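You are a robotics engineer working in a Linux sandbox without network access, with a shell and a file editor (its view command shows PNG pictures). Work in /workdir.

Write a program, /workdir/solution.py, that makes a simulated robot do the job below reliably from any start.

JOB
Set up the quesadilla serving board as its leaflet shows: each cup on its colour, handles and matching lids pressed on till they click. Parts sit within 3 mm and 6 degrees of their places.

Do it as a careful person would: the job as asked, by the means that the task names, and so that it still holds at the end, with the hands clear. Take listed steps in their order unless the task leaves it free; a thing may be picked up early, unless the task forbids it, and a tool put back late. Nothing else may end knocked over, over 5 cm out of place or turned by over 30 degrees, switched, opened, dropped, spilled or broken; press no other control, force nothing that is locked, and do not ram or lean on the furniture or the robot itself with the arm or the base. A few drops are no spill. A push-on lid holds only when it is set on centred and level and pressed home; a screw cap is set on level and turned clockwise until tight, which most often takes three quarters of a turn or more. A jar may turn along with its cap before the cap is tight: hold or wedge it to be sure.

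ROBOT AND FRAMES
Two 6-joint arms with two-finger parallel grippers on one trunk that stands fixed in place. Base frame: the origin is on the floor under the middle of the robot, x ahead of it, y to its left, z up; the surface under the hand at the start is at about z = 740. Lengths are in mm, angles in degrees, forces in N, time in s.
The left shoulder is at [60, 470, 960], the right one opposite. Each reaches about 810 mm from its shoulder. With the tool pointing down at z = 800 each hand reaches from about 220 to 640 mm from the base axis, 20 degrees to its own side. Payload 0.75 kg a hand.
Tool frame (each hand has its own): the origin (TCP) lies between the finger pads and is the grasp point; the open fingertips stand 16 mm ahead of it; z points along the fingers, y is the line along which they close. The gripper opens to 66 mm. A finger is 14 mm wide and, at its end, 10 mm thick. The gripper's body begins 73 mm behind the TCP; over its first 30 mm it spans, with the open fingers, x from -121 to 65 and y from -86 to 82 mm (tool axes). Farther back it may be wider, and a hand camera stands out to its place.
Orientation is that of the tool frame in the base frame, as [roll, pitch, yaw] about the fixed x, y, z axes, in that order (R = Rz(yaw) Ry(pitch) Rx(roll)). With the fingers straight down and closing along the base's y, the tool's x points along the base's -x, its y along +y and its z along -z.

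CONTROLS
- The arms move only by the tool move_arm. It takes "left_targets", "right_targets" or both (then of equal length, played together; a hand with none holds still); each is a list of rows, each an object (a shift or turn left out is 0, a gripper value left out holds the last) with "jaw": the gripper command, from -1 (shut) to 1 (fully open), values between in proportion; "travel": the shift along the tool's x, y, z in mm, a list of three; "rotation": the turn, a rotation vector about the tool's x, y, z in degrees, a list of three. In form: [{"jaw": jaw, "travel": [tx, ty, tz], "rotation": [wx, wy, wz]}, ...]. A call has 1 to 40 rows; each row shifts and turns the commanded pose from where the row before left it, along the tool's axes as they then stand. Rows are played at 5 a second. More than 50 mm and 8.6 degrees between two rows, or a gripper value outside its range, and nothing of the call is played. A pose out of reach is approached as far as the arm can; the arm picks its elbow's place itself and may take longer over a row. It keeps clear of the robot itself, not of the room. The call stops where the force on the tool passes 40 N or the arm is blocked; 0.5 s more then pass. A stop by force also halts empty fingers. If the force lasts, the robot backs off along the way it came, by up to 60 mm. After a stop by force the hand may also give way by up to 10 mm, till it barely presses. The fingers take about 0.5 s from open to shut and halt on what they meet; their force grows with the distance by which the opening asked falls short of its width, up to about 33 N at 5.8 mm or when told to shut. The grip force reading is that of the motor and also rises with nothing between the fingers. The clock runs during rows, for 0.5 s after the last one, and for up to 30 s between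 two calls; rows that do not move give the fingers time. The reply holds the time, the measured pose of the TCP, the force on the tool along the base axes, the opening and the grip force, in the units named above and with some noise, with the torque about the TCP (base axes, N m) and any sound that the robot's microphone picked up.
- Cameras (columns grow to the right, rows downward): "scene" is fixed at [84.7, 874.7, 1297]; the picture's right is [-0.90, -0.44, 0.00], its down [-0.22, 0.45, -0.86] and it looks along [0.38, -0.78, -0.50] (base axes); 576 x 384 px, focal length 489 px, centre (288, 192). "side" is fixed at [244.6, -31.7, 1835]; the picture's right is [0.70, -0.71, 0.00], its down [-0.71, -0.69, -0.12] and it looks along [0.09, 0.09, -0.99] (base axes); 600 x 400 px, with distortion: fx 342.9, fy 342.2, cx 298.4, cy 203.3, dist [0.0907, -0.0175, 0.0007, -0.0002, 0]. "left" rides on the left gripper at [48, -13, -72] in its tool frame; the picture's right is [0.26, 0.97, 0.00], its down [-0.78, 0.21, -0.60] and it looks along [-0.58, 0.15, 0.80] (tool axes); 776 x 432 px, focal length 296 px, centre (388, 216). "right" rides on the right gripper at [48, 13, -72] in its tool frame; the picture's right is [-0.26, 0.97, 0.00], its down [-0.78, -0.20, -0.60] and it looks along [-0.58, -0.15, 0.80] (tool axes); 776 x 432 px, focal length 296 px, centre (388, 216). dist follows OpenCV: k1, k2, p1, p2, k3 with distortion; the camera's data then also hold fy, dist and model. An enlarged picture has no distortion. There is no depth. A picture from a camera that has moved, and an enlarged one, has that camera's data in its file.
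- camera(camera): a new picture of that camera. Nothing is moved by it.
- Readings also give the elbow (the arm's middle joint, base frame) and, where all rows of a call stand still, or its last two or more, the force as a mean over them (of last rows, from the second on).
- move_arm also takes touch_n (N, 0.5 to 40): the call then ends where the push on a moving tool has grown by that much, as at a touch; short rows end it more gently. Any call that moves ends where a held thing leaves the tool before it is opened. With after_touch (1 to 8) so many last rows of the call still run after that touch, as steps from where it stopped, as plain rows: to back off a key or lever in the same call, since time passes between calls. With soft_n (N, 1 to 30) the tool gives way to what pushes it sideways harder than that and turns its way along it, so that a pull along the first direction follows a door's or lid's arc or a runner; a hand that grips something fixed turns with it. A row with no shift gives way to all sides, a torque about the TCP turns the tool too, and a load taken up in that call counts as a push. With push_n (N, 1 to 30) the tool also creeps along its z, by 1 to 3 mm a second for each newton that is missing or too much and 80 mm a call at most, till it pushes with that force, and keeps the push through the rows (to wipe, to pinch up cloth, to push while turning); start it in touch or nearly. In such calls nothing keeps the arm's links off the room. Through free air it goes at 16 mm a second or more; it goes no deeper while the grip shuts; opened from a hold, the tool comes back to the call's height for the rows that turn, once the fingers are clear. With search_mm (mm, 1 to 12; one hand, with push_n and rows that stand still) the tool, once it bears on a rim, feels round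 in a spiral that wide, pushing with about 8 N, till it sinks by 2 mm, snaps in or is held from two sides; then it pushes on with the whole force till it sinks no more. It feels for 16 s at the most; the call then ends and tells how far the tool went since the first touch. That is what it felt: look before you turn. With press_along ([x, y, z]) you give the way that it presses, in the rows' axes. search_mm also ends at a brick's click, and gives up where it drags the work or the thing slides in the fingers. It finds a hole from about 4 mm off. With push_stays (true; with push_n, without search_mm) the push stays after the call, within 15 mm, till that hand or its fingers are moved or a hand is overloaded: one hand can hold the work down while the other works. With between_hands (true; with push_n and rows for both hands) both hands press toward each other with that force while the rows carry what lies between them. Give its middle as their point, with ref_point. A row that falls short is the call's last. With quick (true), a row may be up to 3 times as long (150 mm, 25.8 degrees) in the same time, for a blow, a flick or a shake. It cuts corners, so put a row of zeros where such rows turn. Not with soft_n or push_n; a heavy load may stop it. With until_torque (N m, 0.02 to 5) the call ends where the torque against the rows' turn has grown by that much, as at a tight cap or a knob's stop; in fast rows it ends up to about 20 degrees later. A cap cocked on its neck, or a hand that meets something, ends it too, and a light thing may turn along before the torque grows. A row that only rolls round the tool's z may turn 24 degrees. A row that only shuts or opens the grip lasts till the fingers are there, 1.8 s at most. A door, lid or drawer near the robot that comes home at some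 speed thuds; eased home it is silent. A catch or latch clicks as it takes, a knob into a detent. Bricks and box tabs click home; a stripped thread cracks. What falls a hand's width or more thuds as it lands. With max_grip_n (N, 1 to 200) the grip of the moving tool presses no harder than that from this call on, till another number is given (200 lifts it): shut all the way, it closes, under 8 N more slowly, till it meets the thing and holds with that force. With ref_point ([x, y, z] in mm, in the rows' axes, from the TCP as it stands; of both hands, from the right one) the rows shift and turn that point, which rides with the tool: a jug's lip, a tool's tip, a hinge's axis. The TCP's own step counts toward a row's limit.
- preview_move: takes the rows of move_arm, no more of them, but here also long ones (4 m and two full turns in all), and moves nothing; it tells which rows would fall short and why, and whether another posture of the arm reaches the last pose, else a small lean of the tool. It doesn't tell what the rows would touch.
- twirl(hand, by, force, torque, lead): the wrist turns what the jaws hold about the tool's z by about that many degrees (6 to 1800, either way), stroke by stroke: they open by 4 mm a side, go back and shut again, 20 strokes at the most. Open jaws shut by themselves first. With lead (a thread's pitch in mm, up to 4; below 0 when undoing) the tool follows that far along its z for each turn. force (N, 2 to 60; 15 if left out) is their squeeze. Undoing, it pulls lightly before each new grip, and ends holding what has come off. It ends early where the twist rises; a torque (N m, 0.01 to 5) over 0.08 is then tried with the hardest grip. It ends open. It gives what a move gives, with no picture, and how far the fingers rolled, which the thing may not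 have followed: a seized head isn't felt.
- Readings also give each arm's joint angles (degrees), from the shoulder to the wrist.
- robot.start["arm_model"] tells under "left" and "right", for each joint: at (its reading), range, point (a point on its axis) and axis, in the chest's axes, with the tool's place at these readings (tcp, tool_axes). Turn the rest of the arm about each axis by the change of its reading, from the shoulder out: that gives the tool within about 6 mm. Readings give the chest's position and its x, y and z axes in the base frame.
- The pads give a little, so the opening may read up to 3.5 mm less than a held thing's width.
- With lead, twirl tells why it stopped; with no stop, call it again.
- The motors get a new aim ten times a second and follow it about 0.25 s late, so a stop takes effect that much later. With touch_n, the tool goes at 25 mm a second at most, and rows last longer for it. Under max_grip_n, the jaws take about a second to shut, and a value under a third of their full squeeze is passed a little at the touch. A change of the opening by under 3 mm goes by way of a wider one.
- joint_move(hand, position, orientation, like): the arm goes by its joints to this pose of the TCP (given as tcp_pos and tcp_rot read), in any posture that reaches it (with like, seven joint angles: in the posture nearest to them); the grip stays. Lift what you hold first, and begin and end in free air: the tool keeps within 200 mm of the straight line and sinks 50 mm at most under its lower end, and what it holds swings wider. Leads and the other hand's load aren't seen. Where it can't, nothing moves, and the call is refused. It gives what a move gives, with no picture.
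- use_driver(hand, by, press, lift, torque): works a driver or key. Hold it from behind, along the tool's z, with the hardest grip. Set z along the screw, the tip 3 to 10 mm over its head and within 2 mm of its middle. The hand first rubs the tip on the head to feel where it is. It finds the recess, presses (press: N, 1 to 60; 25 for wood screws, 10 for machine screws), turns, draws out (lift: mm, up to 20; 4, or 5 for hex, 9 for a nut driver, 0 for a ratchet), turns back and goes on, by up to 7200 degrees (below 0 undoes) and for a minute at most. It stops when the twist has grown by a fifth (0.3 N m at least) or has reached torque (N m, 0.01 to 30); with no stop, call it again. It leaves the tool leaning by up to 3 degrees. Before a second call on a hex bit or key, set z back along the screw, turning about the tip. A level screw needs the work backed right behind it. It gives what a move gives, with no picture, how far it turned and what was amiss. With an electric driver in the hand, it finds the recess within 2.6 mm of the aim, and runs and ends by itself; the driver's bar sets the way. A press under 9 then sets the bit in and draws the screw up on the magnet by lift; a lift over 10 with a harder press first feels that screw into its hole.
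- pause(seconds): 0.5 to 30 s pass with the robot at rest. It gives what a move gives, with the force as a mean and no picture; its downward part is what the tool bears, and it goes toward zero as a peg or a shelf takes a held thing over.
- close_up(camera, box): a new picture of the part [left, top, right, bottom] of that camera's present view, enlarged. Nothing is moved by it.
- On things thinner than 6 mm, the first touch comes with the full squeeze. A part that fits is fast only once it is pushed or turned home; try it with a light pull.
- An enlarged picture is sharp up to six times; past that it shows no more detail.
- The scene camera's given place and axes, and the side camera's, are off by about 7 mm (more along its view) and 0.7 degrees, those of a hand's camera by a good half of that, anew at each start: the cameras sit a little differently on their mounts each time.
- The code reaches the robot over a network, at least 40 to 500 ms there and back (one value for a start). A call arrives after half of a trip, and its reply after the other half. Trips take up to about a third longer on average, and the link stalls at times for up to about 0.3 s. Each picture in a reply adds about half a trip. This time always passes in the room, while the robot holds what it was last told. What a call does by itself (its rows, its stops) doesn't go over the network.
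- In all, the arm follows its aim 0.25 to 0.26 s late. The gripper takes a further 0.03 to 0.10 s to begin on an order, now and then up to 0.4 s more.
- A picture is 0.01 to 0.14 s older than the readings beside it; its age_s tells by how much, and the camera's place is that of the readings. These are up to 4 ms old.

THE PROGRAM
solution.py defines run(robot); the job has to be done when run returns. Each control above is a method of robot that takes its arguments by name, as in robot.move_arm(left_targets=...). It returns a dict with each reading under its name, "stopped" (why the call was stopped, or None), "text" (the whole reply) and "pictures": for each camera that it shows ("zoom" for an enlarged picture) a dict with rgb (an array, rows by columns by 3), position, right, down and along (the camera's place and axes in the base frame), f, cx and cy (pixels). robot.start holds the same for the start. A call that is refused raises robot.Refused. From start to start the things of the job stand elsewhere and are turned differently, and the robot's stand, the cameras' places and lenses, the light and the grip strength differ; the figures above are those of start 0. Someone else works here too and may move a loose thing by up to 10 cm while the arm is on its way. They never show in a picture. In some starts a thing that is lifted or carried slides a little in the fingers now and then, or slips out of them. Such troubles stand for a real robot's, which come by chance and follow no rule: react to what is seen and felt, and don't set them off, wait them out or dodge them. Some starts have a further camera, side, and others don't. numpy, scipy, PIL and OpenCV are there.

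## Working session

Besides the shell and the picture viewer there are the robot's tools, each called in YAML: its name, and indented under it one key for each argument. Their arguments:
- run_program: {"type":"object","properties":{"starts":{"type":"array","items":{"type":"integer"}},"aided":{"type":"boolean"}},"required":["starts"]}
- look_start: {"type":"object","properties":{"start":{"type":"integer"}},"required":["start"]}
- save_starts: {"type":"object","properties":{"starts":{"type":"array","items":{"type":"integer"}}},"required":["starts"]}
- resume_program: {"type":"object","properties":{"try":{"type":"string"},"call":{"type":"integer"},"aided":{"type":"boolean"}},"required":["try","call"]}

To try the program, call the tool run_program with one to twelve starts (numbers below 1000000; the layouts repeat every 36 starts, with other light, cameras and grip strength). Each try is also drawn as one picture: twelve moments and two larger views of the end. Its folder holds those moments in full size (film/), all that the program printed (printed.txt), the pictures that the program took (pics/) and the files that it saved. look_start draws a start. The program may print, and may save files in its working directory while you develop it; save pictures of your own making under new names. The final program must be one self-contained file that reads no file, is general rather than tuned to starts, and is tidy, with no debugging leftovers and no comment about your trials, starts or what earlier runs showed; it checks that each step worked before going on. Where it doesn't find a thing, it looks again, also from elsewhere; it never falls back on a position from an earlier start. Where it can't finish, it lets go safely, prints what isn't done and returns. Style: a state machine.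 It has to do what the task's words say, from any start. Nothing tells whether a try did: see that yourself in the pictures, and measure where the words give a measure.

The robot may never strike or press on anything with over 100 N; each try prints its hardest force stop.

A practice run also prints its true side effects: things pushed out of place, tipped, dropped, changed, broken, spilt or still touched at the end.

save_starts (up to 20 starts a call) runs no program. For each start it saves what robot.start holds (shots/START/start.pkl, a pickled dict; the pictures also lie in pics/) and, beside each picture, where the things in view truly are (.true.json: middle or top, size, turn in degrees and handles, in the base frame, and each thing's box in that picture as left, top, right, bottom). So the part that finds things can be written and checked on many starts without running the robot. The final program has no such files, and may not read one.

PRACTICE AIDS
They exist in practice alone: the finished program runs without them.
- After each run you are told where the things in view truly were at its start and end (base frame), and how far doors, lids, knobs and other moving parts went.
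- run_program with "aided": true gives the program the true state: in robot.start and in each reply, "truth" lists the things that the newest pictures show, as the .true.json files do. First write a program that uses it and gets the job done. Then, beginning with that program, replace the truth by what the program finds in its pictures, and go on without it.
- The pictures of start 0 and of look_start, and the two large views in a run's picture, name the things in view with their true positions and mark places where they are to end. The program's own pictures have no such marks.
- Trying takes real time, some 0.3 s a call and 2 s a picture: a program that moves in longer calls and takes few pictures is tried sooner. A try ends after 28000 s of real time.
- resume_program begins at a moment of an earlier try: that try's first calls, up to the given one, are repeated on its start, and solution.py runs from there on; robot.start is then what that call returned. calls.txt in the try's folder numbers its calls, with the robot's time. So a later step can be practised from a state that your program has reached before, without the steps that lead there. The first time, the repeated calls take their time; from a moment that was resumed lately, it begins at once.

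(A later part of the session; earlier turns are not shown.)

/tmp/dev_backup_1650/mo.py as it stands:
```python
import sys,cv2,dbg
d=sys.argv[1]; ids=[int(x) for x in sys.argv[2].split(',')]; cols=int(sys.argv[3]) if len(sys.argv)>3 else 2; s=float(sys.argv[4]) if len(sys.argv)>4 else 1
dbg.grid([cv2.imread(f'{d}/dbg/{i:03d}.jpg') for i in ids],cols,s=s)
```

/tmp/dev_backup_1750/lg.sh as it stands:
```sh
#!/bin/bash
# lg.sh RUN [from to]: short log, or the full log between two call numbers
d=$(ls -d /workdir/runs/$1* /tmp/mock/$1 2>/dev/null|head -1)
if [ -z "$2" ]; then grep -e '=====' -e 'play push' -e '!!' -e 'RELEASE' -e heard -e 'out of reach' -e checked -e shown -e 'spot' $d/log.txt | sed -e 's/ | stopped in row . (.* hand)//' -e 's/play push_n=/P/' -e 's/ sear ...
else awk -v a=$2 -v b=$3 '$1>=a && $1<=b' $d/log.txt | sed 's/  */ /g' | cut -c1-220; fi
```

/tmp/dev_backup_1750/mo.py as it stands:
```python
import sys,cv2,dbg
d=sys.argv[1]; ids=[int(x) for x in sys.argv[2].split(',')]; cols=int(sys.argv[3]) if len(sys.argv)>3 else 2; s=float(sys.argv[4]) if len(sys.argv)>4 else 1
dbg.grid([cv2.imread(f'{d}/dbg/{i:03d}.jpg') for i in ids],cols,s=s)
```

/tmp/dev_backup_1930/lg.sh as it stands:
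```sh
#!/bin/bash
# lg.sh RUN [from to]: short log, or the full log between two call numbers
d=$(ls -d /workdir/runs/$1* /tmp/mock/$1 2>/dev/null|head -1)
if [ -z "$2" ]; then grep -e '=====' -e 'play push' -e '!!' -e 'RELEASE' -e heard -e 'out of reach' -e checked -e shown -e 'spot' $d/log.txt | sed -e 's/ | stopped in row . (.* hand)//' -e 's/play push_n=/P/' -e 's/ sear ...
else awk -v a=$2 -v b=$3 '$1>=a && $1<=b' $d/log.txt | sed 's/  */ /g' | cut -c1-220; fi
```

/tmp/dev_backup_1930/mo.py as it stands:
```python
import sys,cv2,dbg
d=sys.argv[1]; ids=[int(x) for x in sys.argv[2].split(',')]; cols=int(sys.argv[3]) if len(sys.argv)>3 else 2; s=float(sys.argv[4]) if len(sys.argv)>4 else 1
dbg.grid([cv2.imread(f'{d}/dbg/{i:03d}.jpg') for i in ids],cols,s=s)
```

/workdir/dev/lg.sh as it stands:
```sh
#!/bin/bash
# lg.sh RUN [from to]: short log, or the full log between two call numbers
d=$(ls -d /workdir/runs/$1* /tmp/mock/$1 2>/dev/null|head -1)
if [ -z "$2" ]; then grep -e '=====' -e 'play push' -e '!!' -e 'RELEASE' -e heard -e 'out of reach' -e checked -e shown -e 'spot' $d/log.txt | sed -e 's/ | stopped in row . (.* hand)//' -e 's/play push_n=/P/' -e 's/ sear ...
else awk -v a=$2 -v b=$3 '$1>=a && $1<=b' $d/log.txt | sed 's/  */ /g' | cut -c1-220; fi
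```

```bash
cd /workdir/dev; cat mock.py; ls /tmp/mock | head -30
```

```text
"dev only: a crude stand-in for the robot, to exercise the program's logic"
import sys,os,time; sys.path.insert(0,'/workdir/dev')
import numpy as np, cv2, data, sol as S
from sol import *
COL={'board':(150,95,60),'rack':(150,155,155),'handle':(45,45,48),'divider':(175,145,95),'spoon':(200,160,110),'quesadilla':(228,185,120),'red':(205,50,45),'green':(70,150,70),'white':(245,245,243)}
CLEAR={'divider':1.4,'spoon':1.4,'cup':3.5,'handle':1.4,'lid':1.6}
class Obj:
    def __init__(s,kind,T): s.kind,s.T,s.fast,s.hand,s.inside=kind,T,False,None,None
def paint(o,p,n,ray):
    k=o.kind; c=np.tile(np.array(COL[k.colour if k.round else k.name],'f4'),(len(p),1)); u,v=p[:,0],p[:,1]; top=n[:,2]>.99
    if k is BOARD:
        for x in SLOTS: c[top&(abs(u-x)<3.6)&(abs(v)<25.6)]*=.35
        q=p+ray*(-9.6/np.minimum(ray[:,2:],-1e-3))
        for col,y in LANES.items():
            c[top&(np.hypot(u-HOLE_U,v-y)<4.8)]*=.35; w=top&(np.hypot(u-WELL_U,v-y)<24); c[w]*=.7
            c[w&(np.hypot(q[:,0]-WELL_U,q[:,1]-y)<14)]=COL[col]
    if k is RACK:
        for x in RACK_SLOTS: c[top&(abs(u-x)<3.6)&(abs(v)<25.6)]*=.45
        for x in RACK_HOLES: c[top&(np.hypot(u-x,v+80)<4.8)]*=.45
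    if k.name=='cup': c[top&(np.hypot(u,v)<22.8)]*=.72
    if k is QUESADILLA:
        f=(abs(v)<4.8)&(n[:,2]>-.5); c[f]=(240,165,45); a=np.degrees(np.arctan2(p[:,2],u))
        for i,b in enumerate(np.cumsum([9,13,7,15,11,8,16,10,12,7,14,9,13,11,15])): c[f&(np.hypot((a-b)*.9,v-2.5*np.sin(i*2.))<1.7)]=((60,45,30),(190,50,40))[i%2]
    return c
class Mock:
    class Refused(Exception): pass
    def __init__(s,start,seed=0,slips=(),moves=(),lying=.5,slides=()):
        s.rng=rng=np.random.default_rng(seed*100+start); T=data.truth(start); b=[t for t in T if 'board' in t['name']][0]
        s.board=Obj(BOARD,flat(*b['centre'][:2],764,b['yaw']))
        d=np.array([t['centre'][:2]+[t['yaw']] for t in T if t['name']=='divider']).mean(0); s.rack=Obj(RACK,flat(d[0],d[1],740,d[2]))
        s.objs=[s.board,s.rack]+[Obj(k,s.rack.T@l) for k,l in RACK_SEATS]
        for t in T:
            if t['name']=='toasted quesadilla': s.objs.append(Obj(QUESADILLA,flat(*t['centre'][:2],t['foot_top_z'][0],t['yaw']+90)))
            for n,c in (('salsa','red'),('sour','white'),('guac','green')):
                if t['name'].startswith(n): s.objs.append(Obj(CUPS[c],flat(*t['centre'][:2],740)))
        for k in [HANDLE,HANDLE,*LIDS.values()]:
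            while True:
                P=flat(rng.uniform(290,640),b['centre'][1]-rng.uniform(0,430),740-5*0,rng.uniform(0,360))
                if s.roomy(k,P,38): s.objs.append(Obj(k,P)); break
        s.cal={h:Calibration(h) for h in HANDS}; s.q={};s.cmd={};s.op={};s.wander={};s.load={h:None for h in HANDS};s.sag={}
        for h in HANDS:
            s.cal[h].values=np.r_[rng.normal(size=6)*Calibration.SPREAD[:6]*.7,np.zeros(6)]; s.cal[h].mount=nudge(nominal_mount(h),np.r_[rng.normal(size=3)*2,rng.normal(size=3)*.2])
            s.cmd[h]=flat(400,250*SIDE[h],1010)@pose(DOWN); s.q[h]=inverse(h,s.cmd[h]); s.op[h]=66.; s.wander[h]=np.zeros(6); s.sag[h]=rng.uniform(-.5,0)
        s.heard=[]; s.n=0; s.lifts=0; s.slips=dict(slips); s.slides=dict(slides); s.moves=dict(moves); s.lying=lying; s.notes=[]; s.t=0; s.slip_at=None; s.start=s.reply()
        y,x=np.mgrid[:432,:776]; s.rays=np.dstack([(x-387.5)/296,(y-215.5)/296,np.ones(x.shape)]).astype('f4')
    def note(s,*a):
        t=' '.join(map(str,a))
        if not s.notes or s.notes[-1][1]!=t: s.notes.append((s.n,t)); print('   mock',s.n,t,flush=True)
    def roomy(s,k,P,gap,*out):
        pts=apply(P,k.shape.skin[::3])[:,:2]
        for o in s.objs:
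            if o in out or o.hand: continue
            if o.kind in (BOARD,RACK):
                if o.kind.shape.solids[0].depth(apply(inv(o.T),np.c_[pts,0*pts[:,0]+750])).min()<gap: return False
            elif apart(o.T,P)<330 and np.linalg.norm(apply(o.T,o.kind.shape.skin[::5])[None,:,:2]-pts[:,None],axis=2).min()<gap: return False
        return True
    def true(s,h): return s.cal[h].true(forward(h,s.q[h]))
    def reply(s,stopped=None):
        r={'stopped':stopped,'text':'\n'.join(['heard: '+', '.join(s.heard)] if s.heard else []),'time_s':s.n}; s.heard=[]
        for h in HANDS:
            T=forward(h,s.q[h]); r|={h+'_tcp_pos':T[:3,3].round(1),h+'_tcp_rot':Rotation.from_matrix(T[:3,:3]).as_euler('xyz',degrees=True).round(1),h+'_opening':round(s.op[h],1),h+'_joint angles':[0]*7,h+'_contact_force':[0,0,0],h+'_grip_force':0}
        return r
    def seats(s,k):
        out=[s.board.T@l for st in LEAFLET_STEPS for kk,l in st if kk.name==k.name and k.name in CLEAR and k.name!='lid']+[s.rack.T@l for kk,l in RACK_SEATS if kk is k]
        return out+[o.T@shift(z=28.5) for o in s.objs if k.name=='lid' and o.kind.name=='cup' and lean_of(o.T)<8]
    def contact(s,o,T):
        "the shift that keeps a part out of what is under it"
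        k=o.kind
        for P in s.seats(k) if lean_of(T)<12 else ():
            d=(P-T)[:3,3]; r=norm(d[:2])
            if r<12 and d[2]>-k.depth:
                if r<CLEAR[k.name] or o.inside:
                    o.inside=True; push=np.r_[d[:2]*max(0,1-(2 if k.name=='cup' else .5)/max(r,1e-6)),max(0,d[2]+(k.clicks and not o.fast))]
                    if k.clicks and not o.fast and d[2]>2: o.fast=True; s.heard.append('snap')
                    if o.fast: push[2]=d[2]
                    return push
                return np.array([0,0,d[2]+k.depth])
        if o.fast: return min(((P-T)[:3,3] for P in s.seats(k)),key=norm)
        o.inside=False; pts=apply(T,k.shape.corners); floor=np.full(len(pts),740.)
        for b,z in ((s.board,764),(s.rack,758)): floor[b.kind.shape.solids[0].depth(apply(inv(b.T),np.c_[pts[:,:2],0*floor+750]))<0]=z
        return np.array([0,0,max(0,(floor-pts[:,2]).max())])
    def step(s,h):
        c=inverse(h,s.cmd[h]); s.wander[h]=.8*s.wander[h]+.6*s.rng.normal(size=6)*[.06,.15,.2,.1,.12,.1]
        lever=norm(wrist(h,s.cmd[h])[:2])/500
        lo=np.array([-.15,s.sag[h]-2.2*lever,-.75,-.15,-.25,-.2])+s.wander[h]; hi=np.array([.15,s.sag[h],0,.2,.25,.2])+s.wander[h]
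        s.q[h]=c-np.clip(c-s.q[h],lo,hi); s.comply(h)
    def comply(s,h):
        o=s.load[h]; T=s.true(h)
        if o:
            d=s.contact(o,T@o.rel[h])
            if d.any(): s.q[h]=inverse(h,s.cal[h].reading(shift(*d)@T)); T=s.true(h)
            if sum(x is o for x in s.load.values())==1: o.T=T@o.rel[h]
            if s.lifts in s.slides and o.T[2,3]>835:
                x,z,a=s.slides.pop(s.lifts); o.rel[h]=PADS@shift(x,0,z)@turn(1,a)@inv(PADS)@o.rel[h]; s.note('SLIDE',o.kind.title,x,z,a)
            if s.slip_at is not None and o.T[2,3]>s.slip_at: s.slip_at=None; s.note('SLIP',o.kind.title); s.drop(h,True)
        s.watch(h,T)
    def watch(s,h,T):
        hand=Shape(fingers(round(s.op[h])).solids+HAND_BODY); held=s.load[h]
        if apply(T,hand.corners)[:,2].min()<739: s.note('HIT table by',h)
        for o in s.objs:
            if o is held or norm((o.T-T)[:3,3])>300: continue
            p=apply(inv(T)@o.T,o.kind.shape.skin); d=min(x.depth(p).min() for x in hand.solids)
            if o.kind in (BOARD,RACK): d=min(d,o.kind.shape.solids[0].depth(apply(inv(o.T)@T,hand.corners)).min())
            if d<-1.5: s.note('HIT',o.kind.title,'by',h,'hand')
            if held and o.kind not in (BOARD,RACK) and (held.kind.name,o.kind.name)!=('lid','cup') and apart(o.T,held.T)<120:
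                p=apply(inv(o.T)@held.T,held.kind.shape.skin)
                if min(x.depth(p).min() for x in o.kind.shape.solids)<-1.5: s.note('HIT',o.kind.title,'by held',held.kind.title)
    def drop(s,h,slip=False):
        o=s.load[h]; s.load[h]=None; s.op[h]=.1 if slip else s.op[h]
        if o in s.load.values(): return
        o.hand=None; k=o.kind
        if o.fast: return
        if slip:
            down=s.rng.random()<s.lying and not k.round
            for i in range(200):
                P=flat(*(o.T[:2,3]+s.rng.normal(size=2)*(15+i)),800,yaw_of(o.T)+s.rng.normal()*20)@turn(0,s.rng.choice([90,-90]) if down or k in (SPOON,DIVIDER) else 0)
                if s.roomy(k,P,4,o): break
            o.T=P
        elif lean_of(o.T)<12: o.T=flat(*o.T[:3,3],yaw_of(o.T))
        z=o.T[2,3]
        for _ in range(300):
            o.T=shift(z=-1)@o.T; d=s.contact(o,o.T); o.T=shift(*d)@o.T
            if d[2]>0: break
        if slip: s.note('lands',o.T[:3,3].round(),'lean',round(lean_of(o.T)))
        elif z-o.T[2,3]>8: s.note('FELL',k.title,round(z-o.T[2,3]))
    def jaws(s,h,w):
        T=s.true(h)
        if s.load[h]:
            if w>s.op[h]+1: s.drop(h); s.op[h]=w
            return
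        for o in s.objs[2:] if w<s.op[h] else ():
            if norm((o.T-T)[:3,3])>120: continue
            g=np.mgrid[-2:8.5:2.5,-s.op[h]/2:s.op[h]/2:.25,4:16.5:2].reshape(3,-1).T; p=apply(inv(o.T)@T,g); y=g[np.min([x.depth(p) for x in o.kind.shape.solids],0)<0,1]
            if len(y) and np.ptp(y)>w:
                rel=inv(T)@o.T; rel=shift(y=-(y.min()+y.max())/2)@rel; width=np.ptp(y)
                if abs(rel[1,1])>.6 and o.kind in (HANDLE,DIVIDER,QUESADILLA):
                    a=np.cross(rel[:3,1],[0,np.sign(rel[1,1]),0]); rel=PADS@pose(rot(unit(a)*np.arcsin(min(1,norm(a)))/RAD))@inv(PADS)@rel; rel[1,3]=0; width=o.kind.width
                o.rel=getattr(o,'rel',{})|{h:rel}; o.hand=h; s.load[h]=o; s.op[h]=max(width-1.2,2); s.lifts+=1; o.inside=o.inside or any(norm((P-o.T)[:3,3])<3 for P in s.seats(o.kind))
                if s.lifts in s.slips: s.slip_at=o.T[2,3]+s.slips[s.lifts]
                return
        s.op[h]=max(w,.1)
    def move_arm(s,left_targets=None,right_targets=None,push_n=None,press_along=None,search_mm=None,max_grip_n=None,**k):
        s.n+=1; h='left' if left_targets else 'right'; rows=left_targets or right_targets; assert 1<=len(rows)<=40; short=False
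        for r in rows: assert norm(r.get('travel',0))<=50 and norm(r.get('rotation',0))<=8.6,r
        for r in rows:
            s.cmd[h]=nudge(s.cmd[h],np.r_[r.get('travel',[0,0,0]),r.get('rotation',[0,0,0])]); q=inverse(h,s.cmd[h])
            short|=norm(wrist(h,s.cmd[h]))>605.8 or q[1]>-8.7 or q[4]>126 or max(abs(q[3]),abs(q[5]))>175
            s.step(h)
            if 'jaw' in r: s.jaws(h,(r['jaw']+1)*33)
        stopped=None
        if push_n:
            o=s.load[h]; searched=False
            for _ in range(80):
                z=s.true(h)[2,3]; s.q[h]=inverse(h,shift(z=-(4 if push_n>10 and o and o.inside else 1))@forward(h,s.q[h])); s.comply(h)
                if s.true(h)[2,3]>z-.05:
                    near=[P for P in s.seats(o.kind) if apart(P,o.T)<4] if search_mm and not o.inside and not searched else []; searched=True
                    if not near or s.rng.random()<.2: break
                    s.q[h]=inverse(h,shift(*(near[0]-o.T)[:2,3])@forward(h,s.q[h]))
            stopped='sank' if search_mm and o and o.inside else None
            for g in HANDS: s.cmd[g]=forward(g,s.q[g]+(Arm.EASY if stopped and g==h else 0))
        if 'touch_n' in k:
            stopped='touch'
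            for g in HANDS: s.cmd[g]=forward(g,s.q[g]+(Arm.EASY if g==h else 0))
        if s.lifts in s.moves and not s.load[h] and len(rows)>9: s.shove(s.moves.pop(s.lifts))
        r=s.reply(stopped); r['text']+='\nout of reach'*bool(short); return r
    def shove(s,name):
        os_=[o for o in s.objs if o.kind.name==name and (o is s.board or o.T[2,3]<745)]
        if not os_: return
        o=os_[s.rng.integers(len(os_))]; riders=[x for x in s.objs[2:] if o.kind in (BOARD,RACK) and o.kind.shape.solids[0].depth(apply(inv(o.T),[[*x.T[:2,3],750]]))[0]<0]
        for i in range(300):
            a=s.rng.uniform(0,6.3); r=s.rng.uniform(40,100)*(1-i/320); P=shift(r*np.cos(a),r*np.sin(a))@o.T@turn(2,s.rng.normal()*8)
            if s.roomy(o.kind,P,12,o,*riders) and 270<P[0,3]<680:
                for x in riders: x.T=P@inv(o.T)@x.T
                o.T=P; s.note('MOVED',o.kind.title,round(r)); return
    def joint_move(s,hand,position,orientation,like=None):
        s.n+=1; s.cmd[hand]=pose(Rotation.from_euler('xyz',orientation,degrees=True).as_matrix(),position); s.step(hand); return s.reply()
    def pause(s,seconds): s.n+=1; return s.reply()
    def camera(s,camera):
        s.n+=1; h=camera; F=s.true(h)@s.cal[h].mount; eye=F[:3,3]; D=s.rays@F[:3,:3].T.astype('f4')
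        with np.errstate(divide='ignore'): depth=np.where(D[...,2]<-1e-3,(740-eye[2])/D[...,2],1e5).astype('f4')
        X=eye+D*depth[...,None]; table=(X[...,0]>215)&(X[...,0]<900)&(abs(X[...,1])<750)
        im=np.where(table[...,None],np.float32([235,190,138]),np.float32([120,130,160])); depth[~table]=1e5; L=unit(np.array([.3,.4,1]))
        items=[(o,o.kind.shape.solids,o.T) for o in s.objs]+[(None,fingers(round(s.op[g])).solids+(HAND_BODY if g!=h else []),s.true(g)) for g in HANDS]
        for o,solids,T in items:
            e=apply(inv(T),eye)
            for x in solids:
                C=apply(inv(F)@T,x.corners)
                if C[:,2].max()<5: continue
                uv=C[:,:2]/np.maximum(C[:,2:],1)*296+(388,216); a=np.clip(uv.min(0)-2,0,(776,432)).astype(int); b=np.clip(uv.max(0)+2,0,(776,432)).astype(int)
                if (b<=a).any(): continue
                w=np.s_[a[1]:b[1],a[0]:b[0]]; ray=D[w].reshape(-1,3)@T[:3,:3].astype('f4'); N=x.planes[:,:3].astype('f4'); st=(N@e+x.planes[:,3]).astype('f4')
                sl=ray@N.T; sl[sl==0]=1e-9; t=-st/sl; en=np.where(sl<0,t,0); i=en.argmax(1); en=en.max(1); hit=(en<np.where(sl>0,t,1e5).min(1))&(en<depth[w].ravel())&(en>0)
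                if hit.any():
                    n=N[i[hit]]; c=paint(o,e+ray[hit]*en[hit,None],n,ray[hit]) if o else np.float32([40,38,38])
                    m=hit.reshape(depth[w].shape); im[w][m]=c*(.72+.28*(n@T[:3,:3].T@L))[:,None]; depth[w][m]=en[hit]
        im=np.clip(cv2.GaussianBlur(im,(0,0),.8)+s.rng.normal(size=im.shape)*2,0,255).astype('u1'); R=forward(h,s.q[h])@nominal_mount(h)
        r=s.reply(); r['pictures']={h:dict(rgb=im,position=R[:3,3],right=R[:3,0],down=R[:3,1],along=R[:3,2],f=296,cx=388,cy=216)}; return r
    def verdict(s):
        bad=[]
        for st in LEAFLET_STEPS:
            for k,l in st:
                P=s.board.T@l; o=min((o for o in s.objs if o.kind is k),key=lambda o:norm((o.T-P)[:3,3]))
                if norm((o.T-P)[:3,3])>3 or lean_of(o.T)>6 or k.clicks and not o.fast: bad.append('%s %.1f'%(k.title,norm((o.T-P)[:3,3])))
        return bad or 'DONE'
if __name__=='__main__':
    import devlog
    start=int(sys.argv[1]); kw=eval('dict(%s)'%' '.join(sys.argv[2:])); d='/tmp/mock/%d_%d'%(start,kw.get('seed',0)); os.makedirs(d,exist_ok=True); os.chdir(d); pics=kw.pop('pics',False)
    t=time.time(); R=Mock(start,**kw); devlog.hook(vars(S),R,pics); S.Job(R).run(); print('start',start,kw,R.verdict(),R.n,'calls %.0fs'%(time.time()-t))
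15_0
15_1
1_0
2_0
3_0
5_0
7_0
8_0
8_1
```

```bash
cd /workdir/dev; bash lg.sh 3_0 355 385 | cut -c1-170; python mo.py /workdir/runs/023_start50 1 1 1 >/dev/null 2>&1
```

```text
355 move r 1 [ 462.4 -128.9 864.0] err [1.7 1.4 3.1] 0.2 Fz 0 op 66.0 
357 move r 11 [ 532.3 -432.3 837.1] err [-0.5 -0.7 -0.2] 0.1 Fz 0 op 66.0 
358 fit 124 red lid sup 0.90 seen 96 share 1.00 d [-0.0 -0.1 -0.7 0.0 0.0 -0.0] at [ 529.0 -432.4 739.3]
359 move r 3 [ 532.3 -432.4 799.3] err [ 1.5 -0.4 1.8] 0.4 Fz 0 op 66.0 
360 fit 125 red lid sup 0.90 seen 96 share 1.00 d [-0.0 -0.0 -0.5 0.0 0.0 0.0] at [ 528.9 -432.4 739.5]
360 -- GRASP
361 move r 4 [ 532.2 -432.4 787.5] err [ 1.6 -0.4 -0.3] 0.4 Fz 0 op 34.0 
362 move r 4 [ 532.2 -432.4 772.5] err [-0.7 -0.8 -1.2] 0.2 Fz 0 op 34.0 
363 move r 2 [ 532.2 -432.4 767.5] err [-2.1 -0.7 -1.3] 0.3 Fz 0 op 34.0 
364 move r 1 [ 532.2 -432.4 766.2] err [-1.2 -0.7 -1.2] 0.3 Fz 0 op 34.0 
365 play max_grip_n=200 [ 531.1 -433.2 765.0] op 32.6 grip 0 F [0 0 0] 
366 !! GRASP: the fingers missed the red lid
366 -- RECOVER
369 move r 3 [ 531.1 -433.4 772.9] err [-0.5 0.3 0.9] 0.2 Fz 0 op 40.6 
370 move r 5 [ 531.1 -433.4 804.9] err [2.9 0.5 4.0] 0.3 Fz 0 op 40.6 
370 -- SEARCH
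371 move r 2 [ 534.0 -432.8 864.0] err [2.9 0.2 4.2] 0.3 Fz 0 op 40.6 
373 move r 10 [ 509.8 -431.2 989.2] err [ 1.0 -0.0 1.0] 0.4 Fz 0 op 66.0 
375 move r 16 [ 531.1 -451.5 989.2] err [0.6 0.4 0.9] 0.3 Fz 0 op 66.0 
376 spot red lid 0.62(528,-432,0) 0.54(528,-432,0) 0.49(528,-432,0) 0.47(528,-432,0) 0.46(528,-432,0) 0.44(528,-432,0)
376 ===== red lid from [ 528.6 -432.7 738.2] to [ 54.0 -63.0] right cost 0.0 lean 0 open 34
377 move r 11 [ 531.9 -432.7 836.2] err [-2.1 1.0 -2.8] 0.3 Fz 0 op 66.0 
378 fit 126 red lid sup 0.75 seen 96 share 1.00 d [-0.0 0.3 -3.9 0.0 0.1 -0.0] at [ 528.6 -432.4 736.1]
379 move r 3 [ 531.9 -432.4 796.1] err [ 2.6 -0.4 1.6] 0.5 Fz 0 op 66.0 
380 fit 127 red lid sup 0.80 seen 96 share 1.00 d [ 0.1 -0.1 -4.3 0.0 0.0 0.0] at [ 528.6 -432.5 735.7]
380 -- GRASP
381 move r 4 [ 531.9 -432.5 783.7] err [-1.7 -0.2 -1.0] 0.2 Fz 0 op 34.0 
382 move r 4 [ 531.9 -432.5 768.7] err [-1.8 -0.4 -1.2] 0.4 Fz 0 op 34.0 
383 move r 2 [ 531.9 -432.5 763.7] err [-2.9 -0.7 -0.5] 0.7 Fz 0 op 34.0 
384 move r 2 [ 531.9 -432.5 763.2] err [-2.9 -0.5 -2.5] 0.9 Fz 0 op 34.0 
385 move r 2 [ 531.9 -432.5 760.7] err [-0.7 0.3 1.3] 0.8 Fz 0 op 34.0 
```

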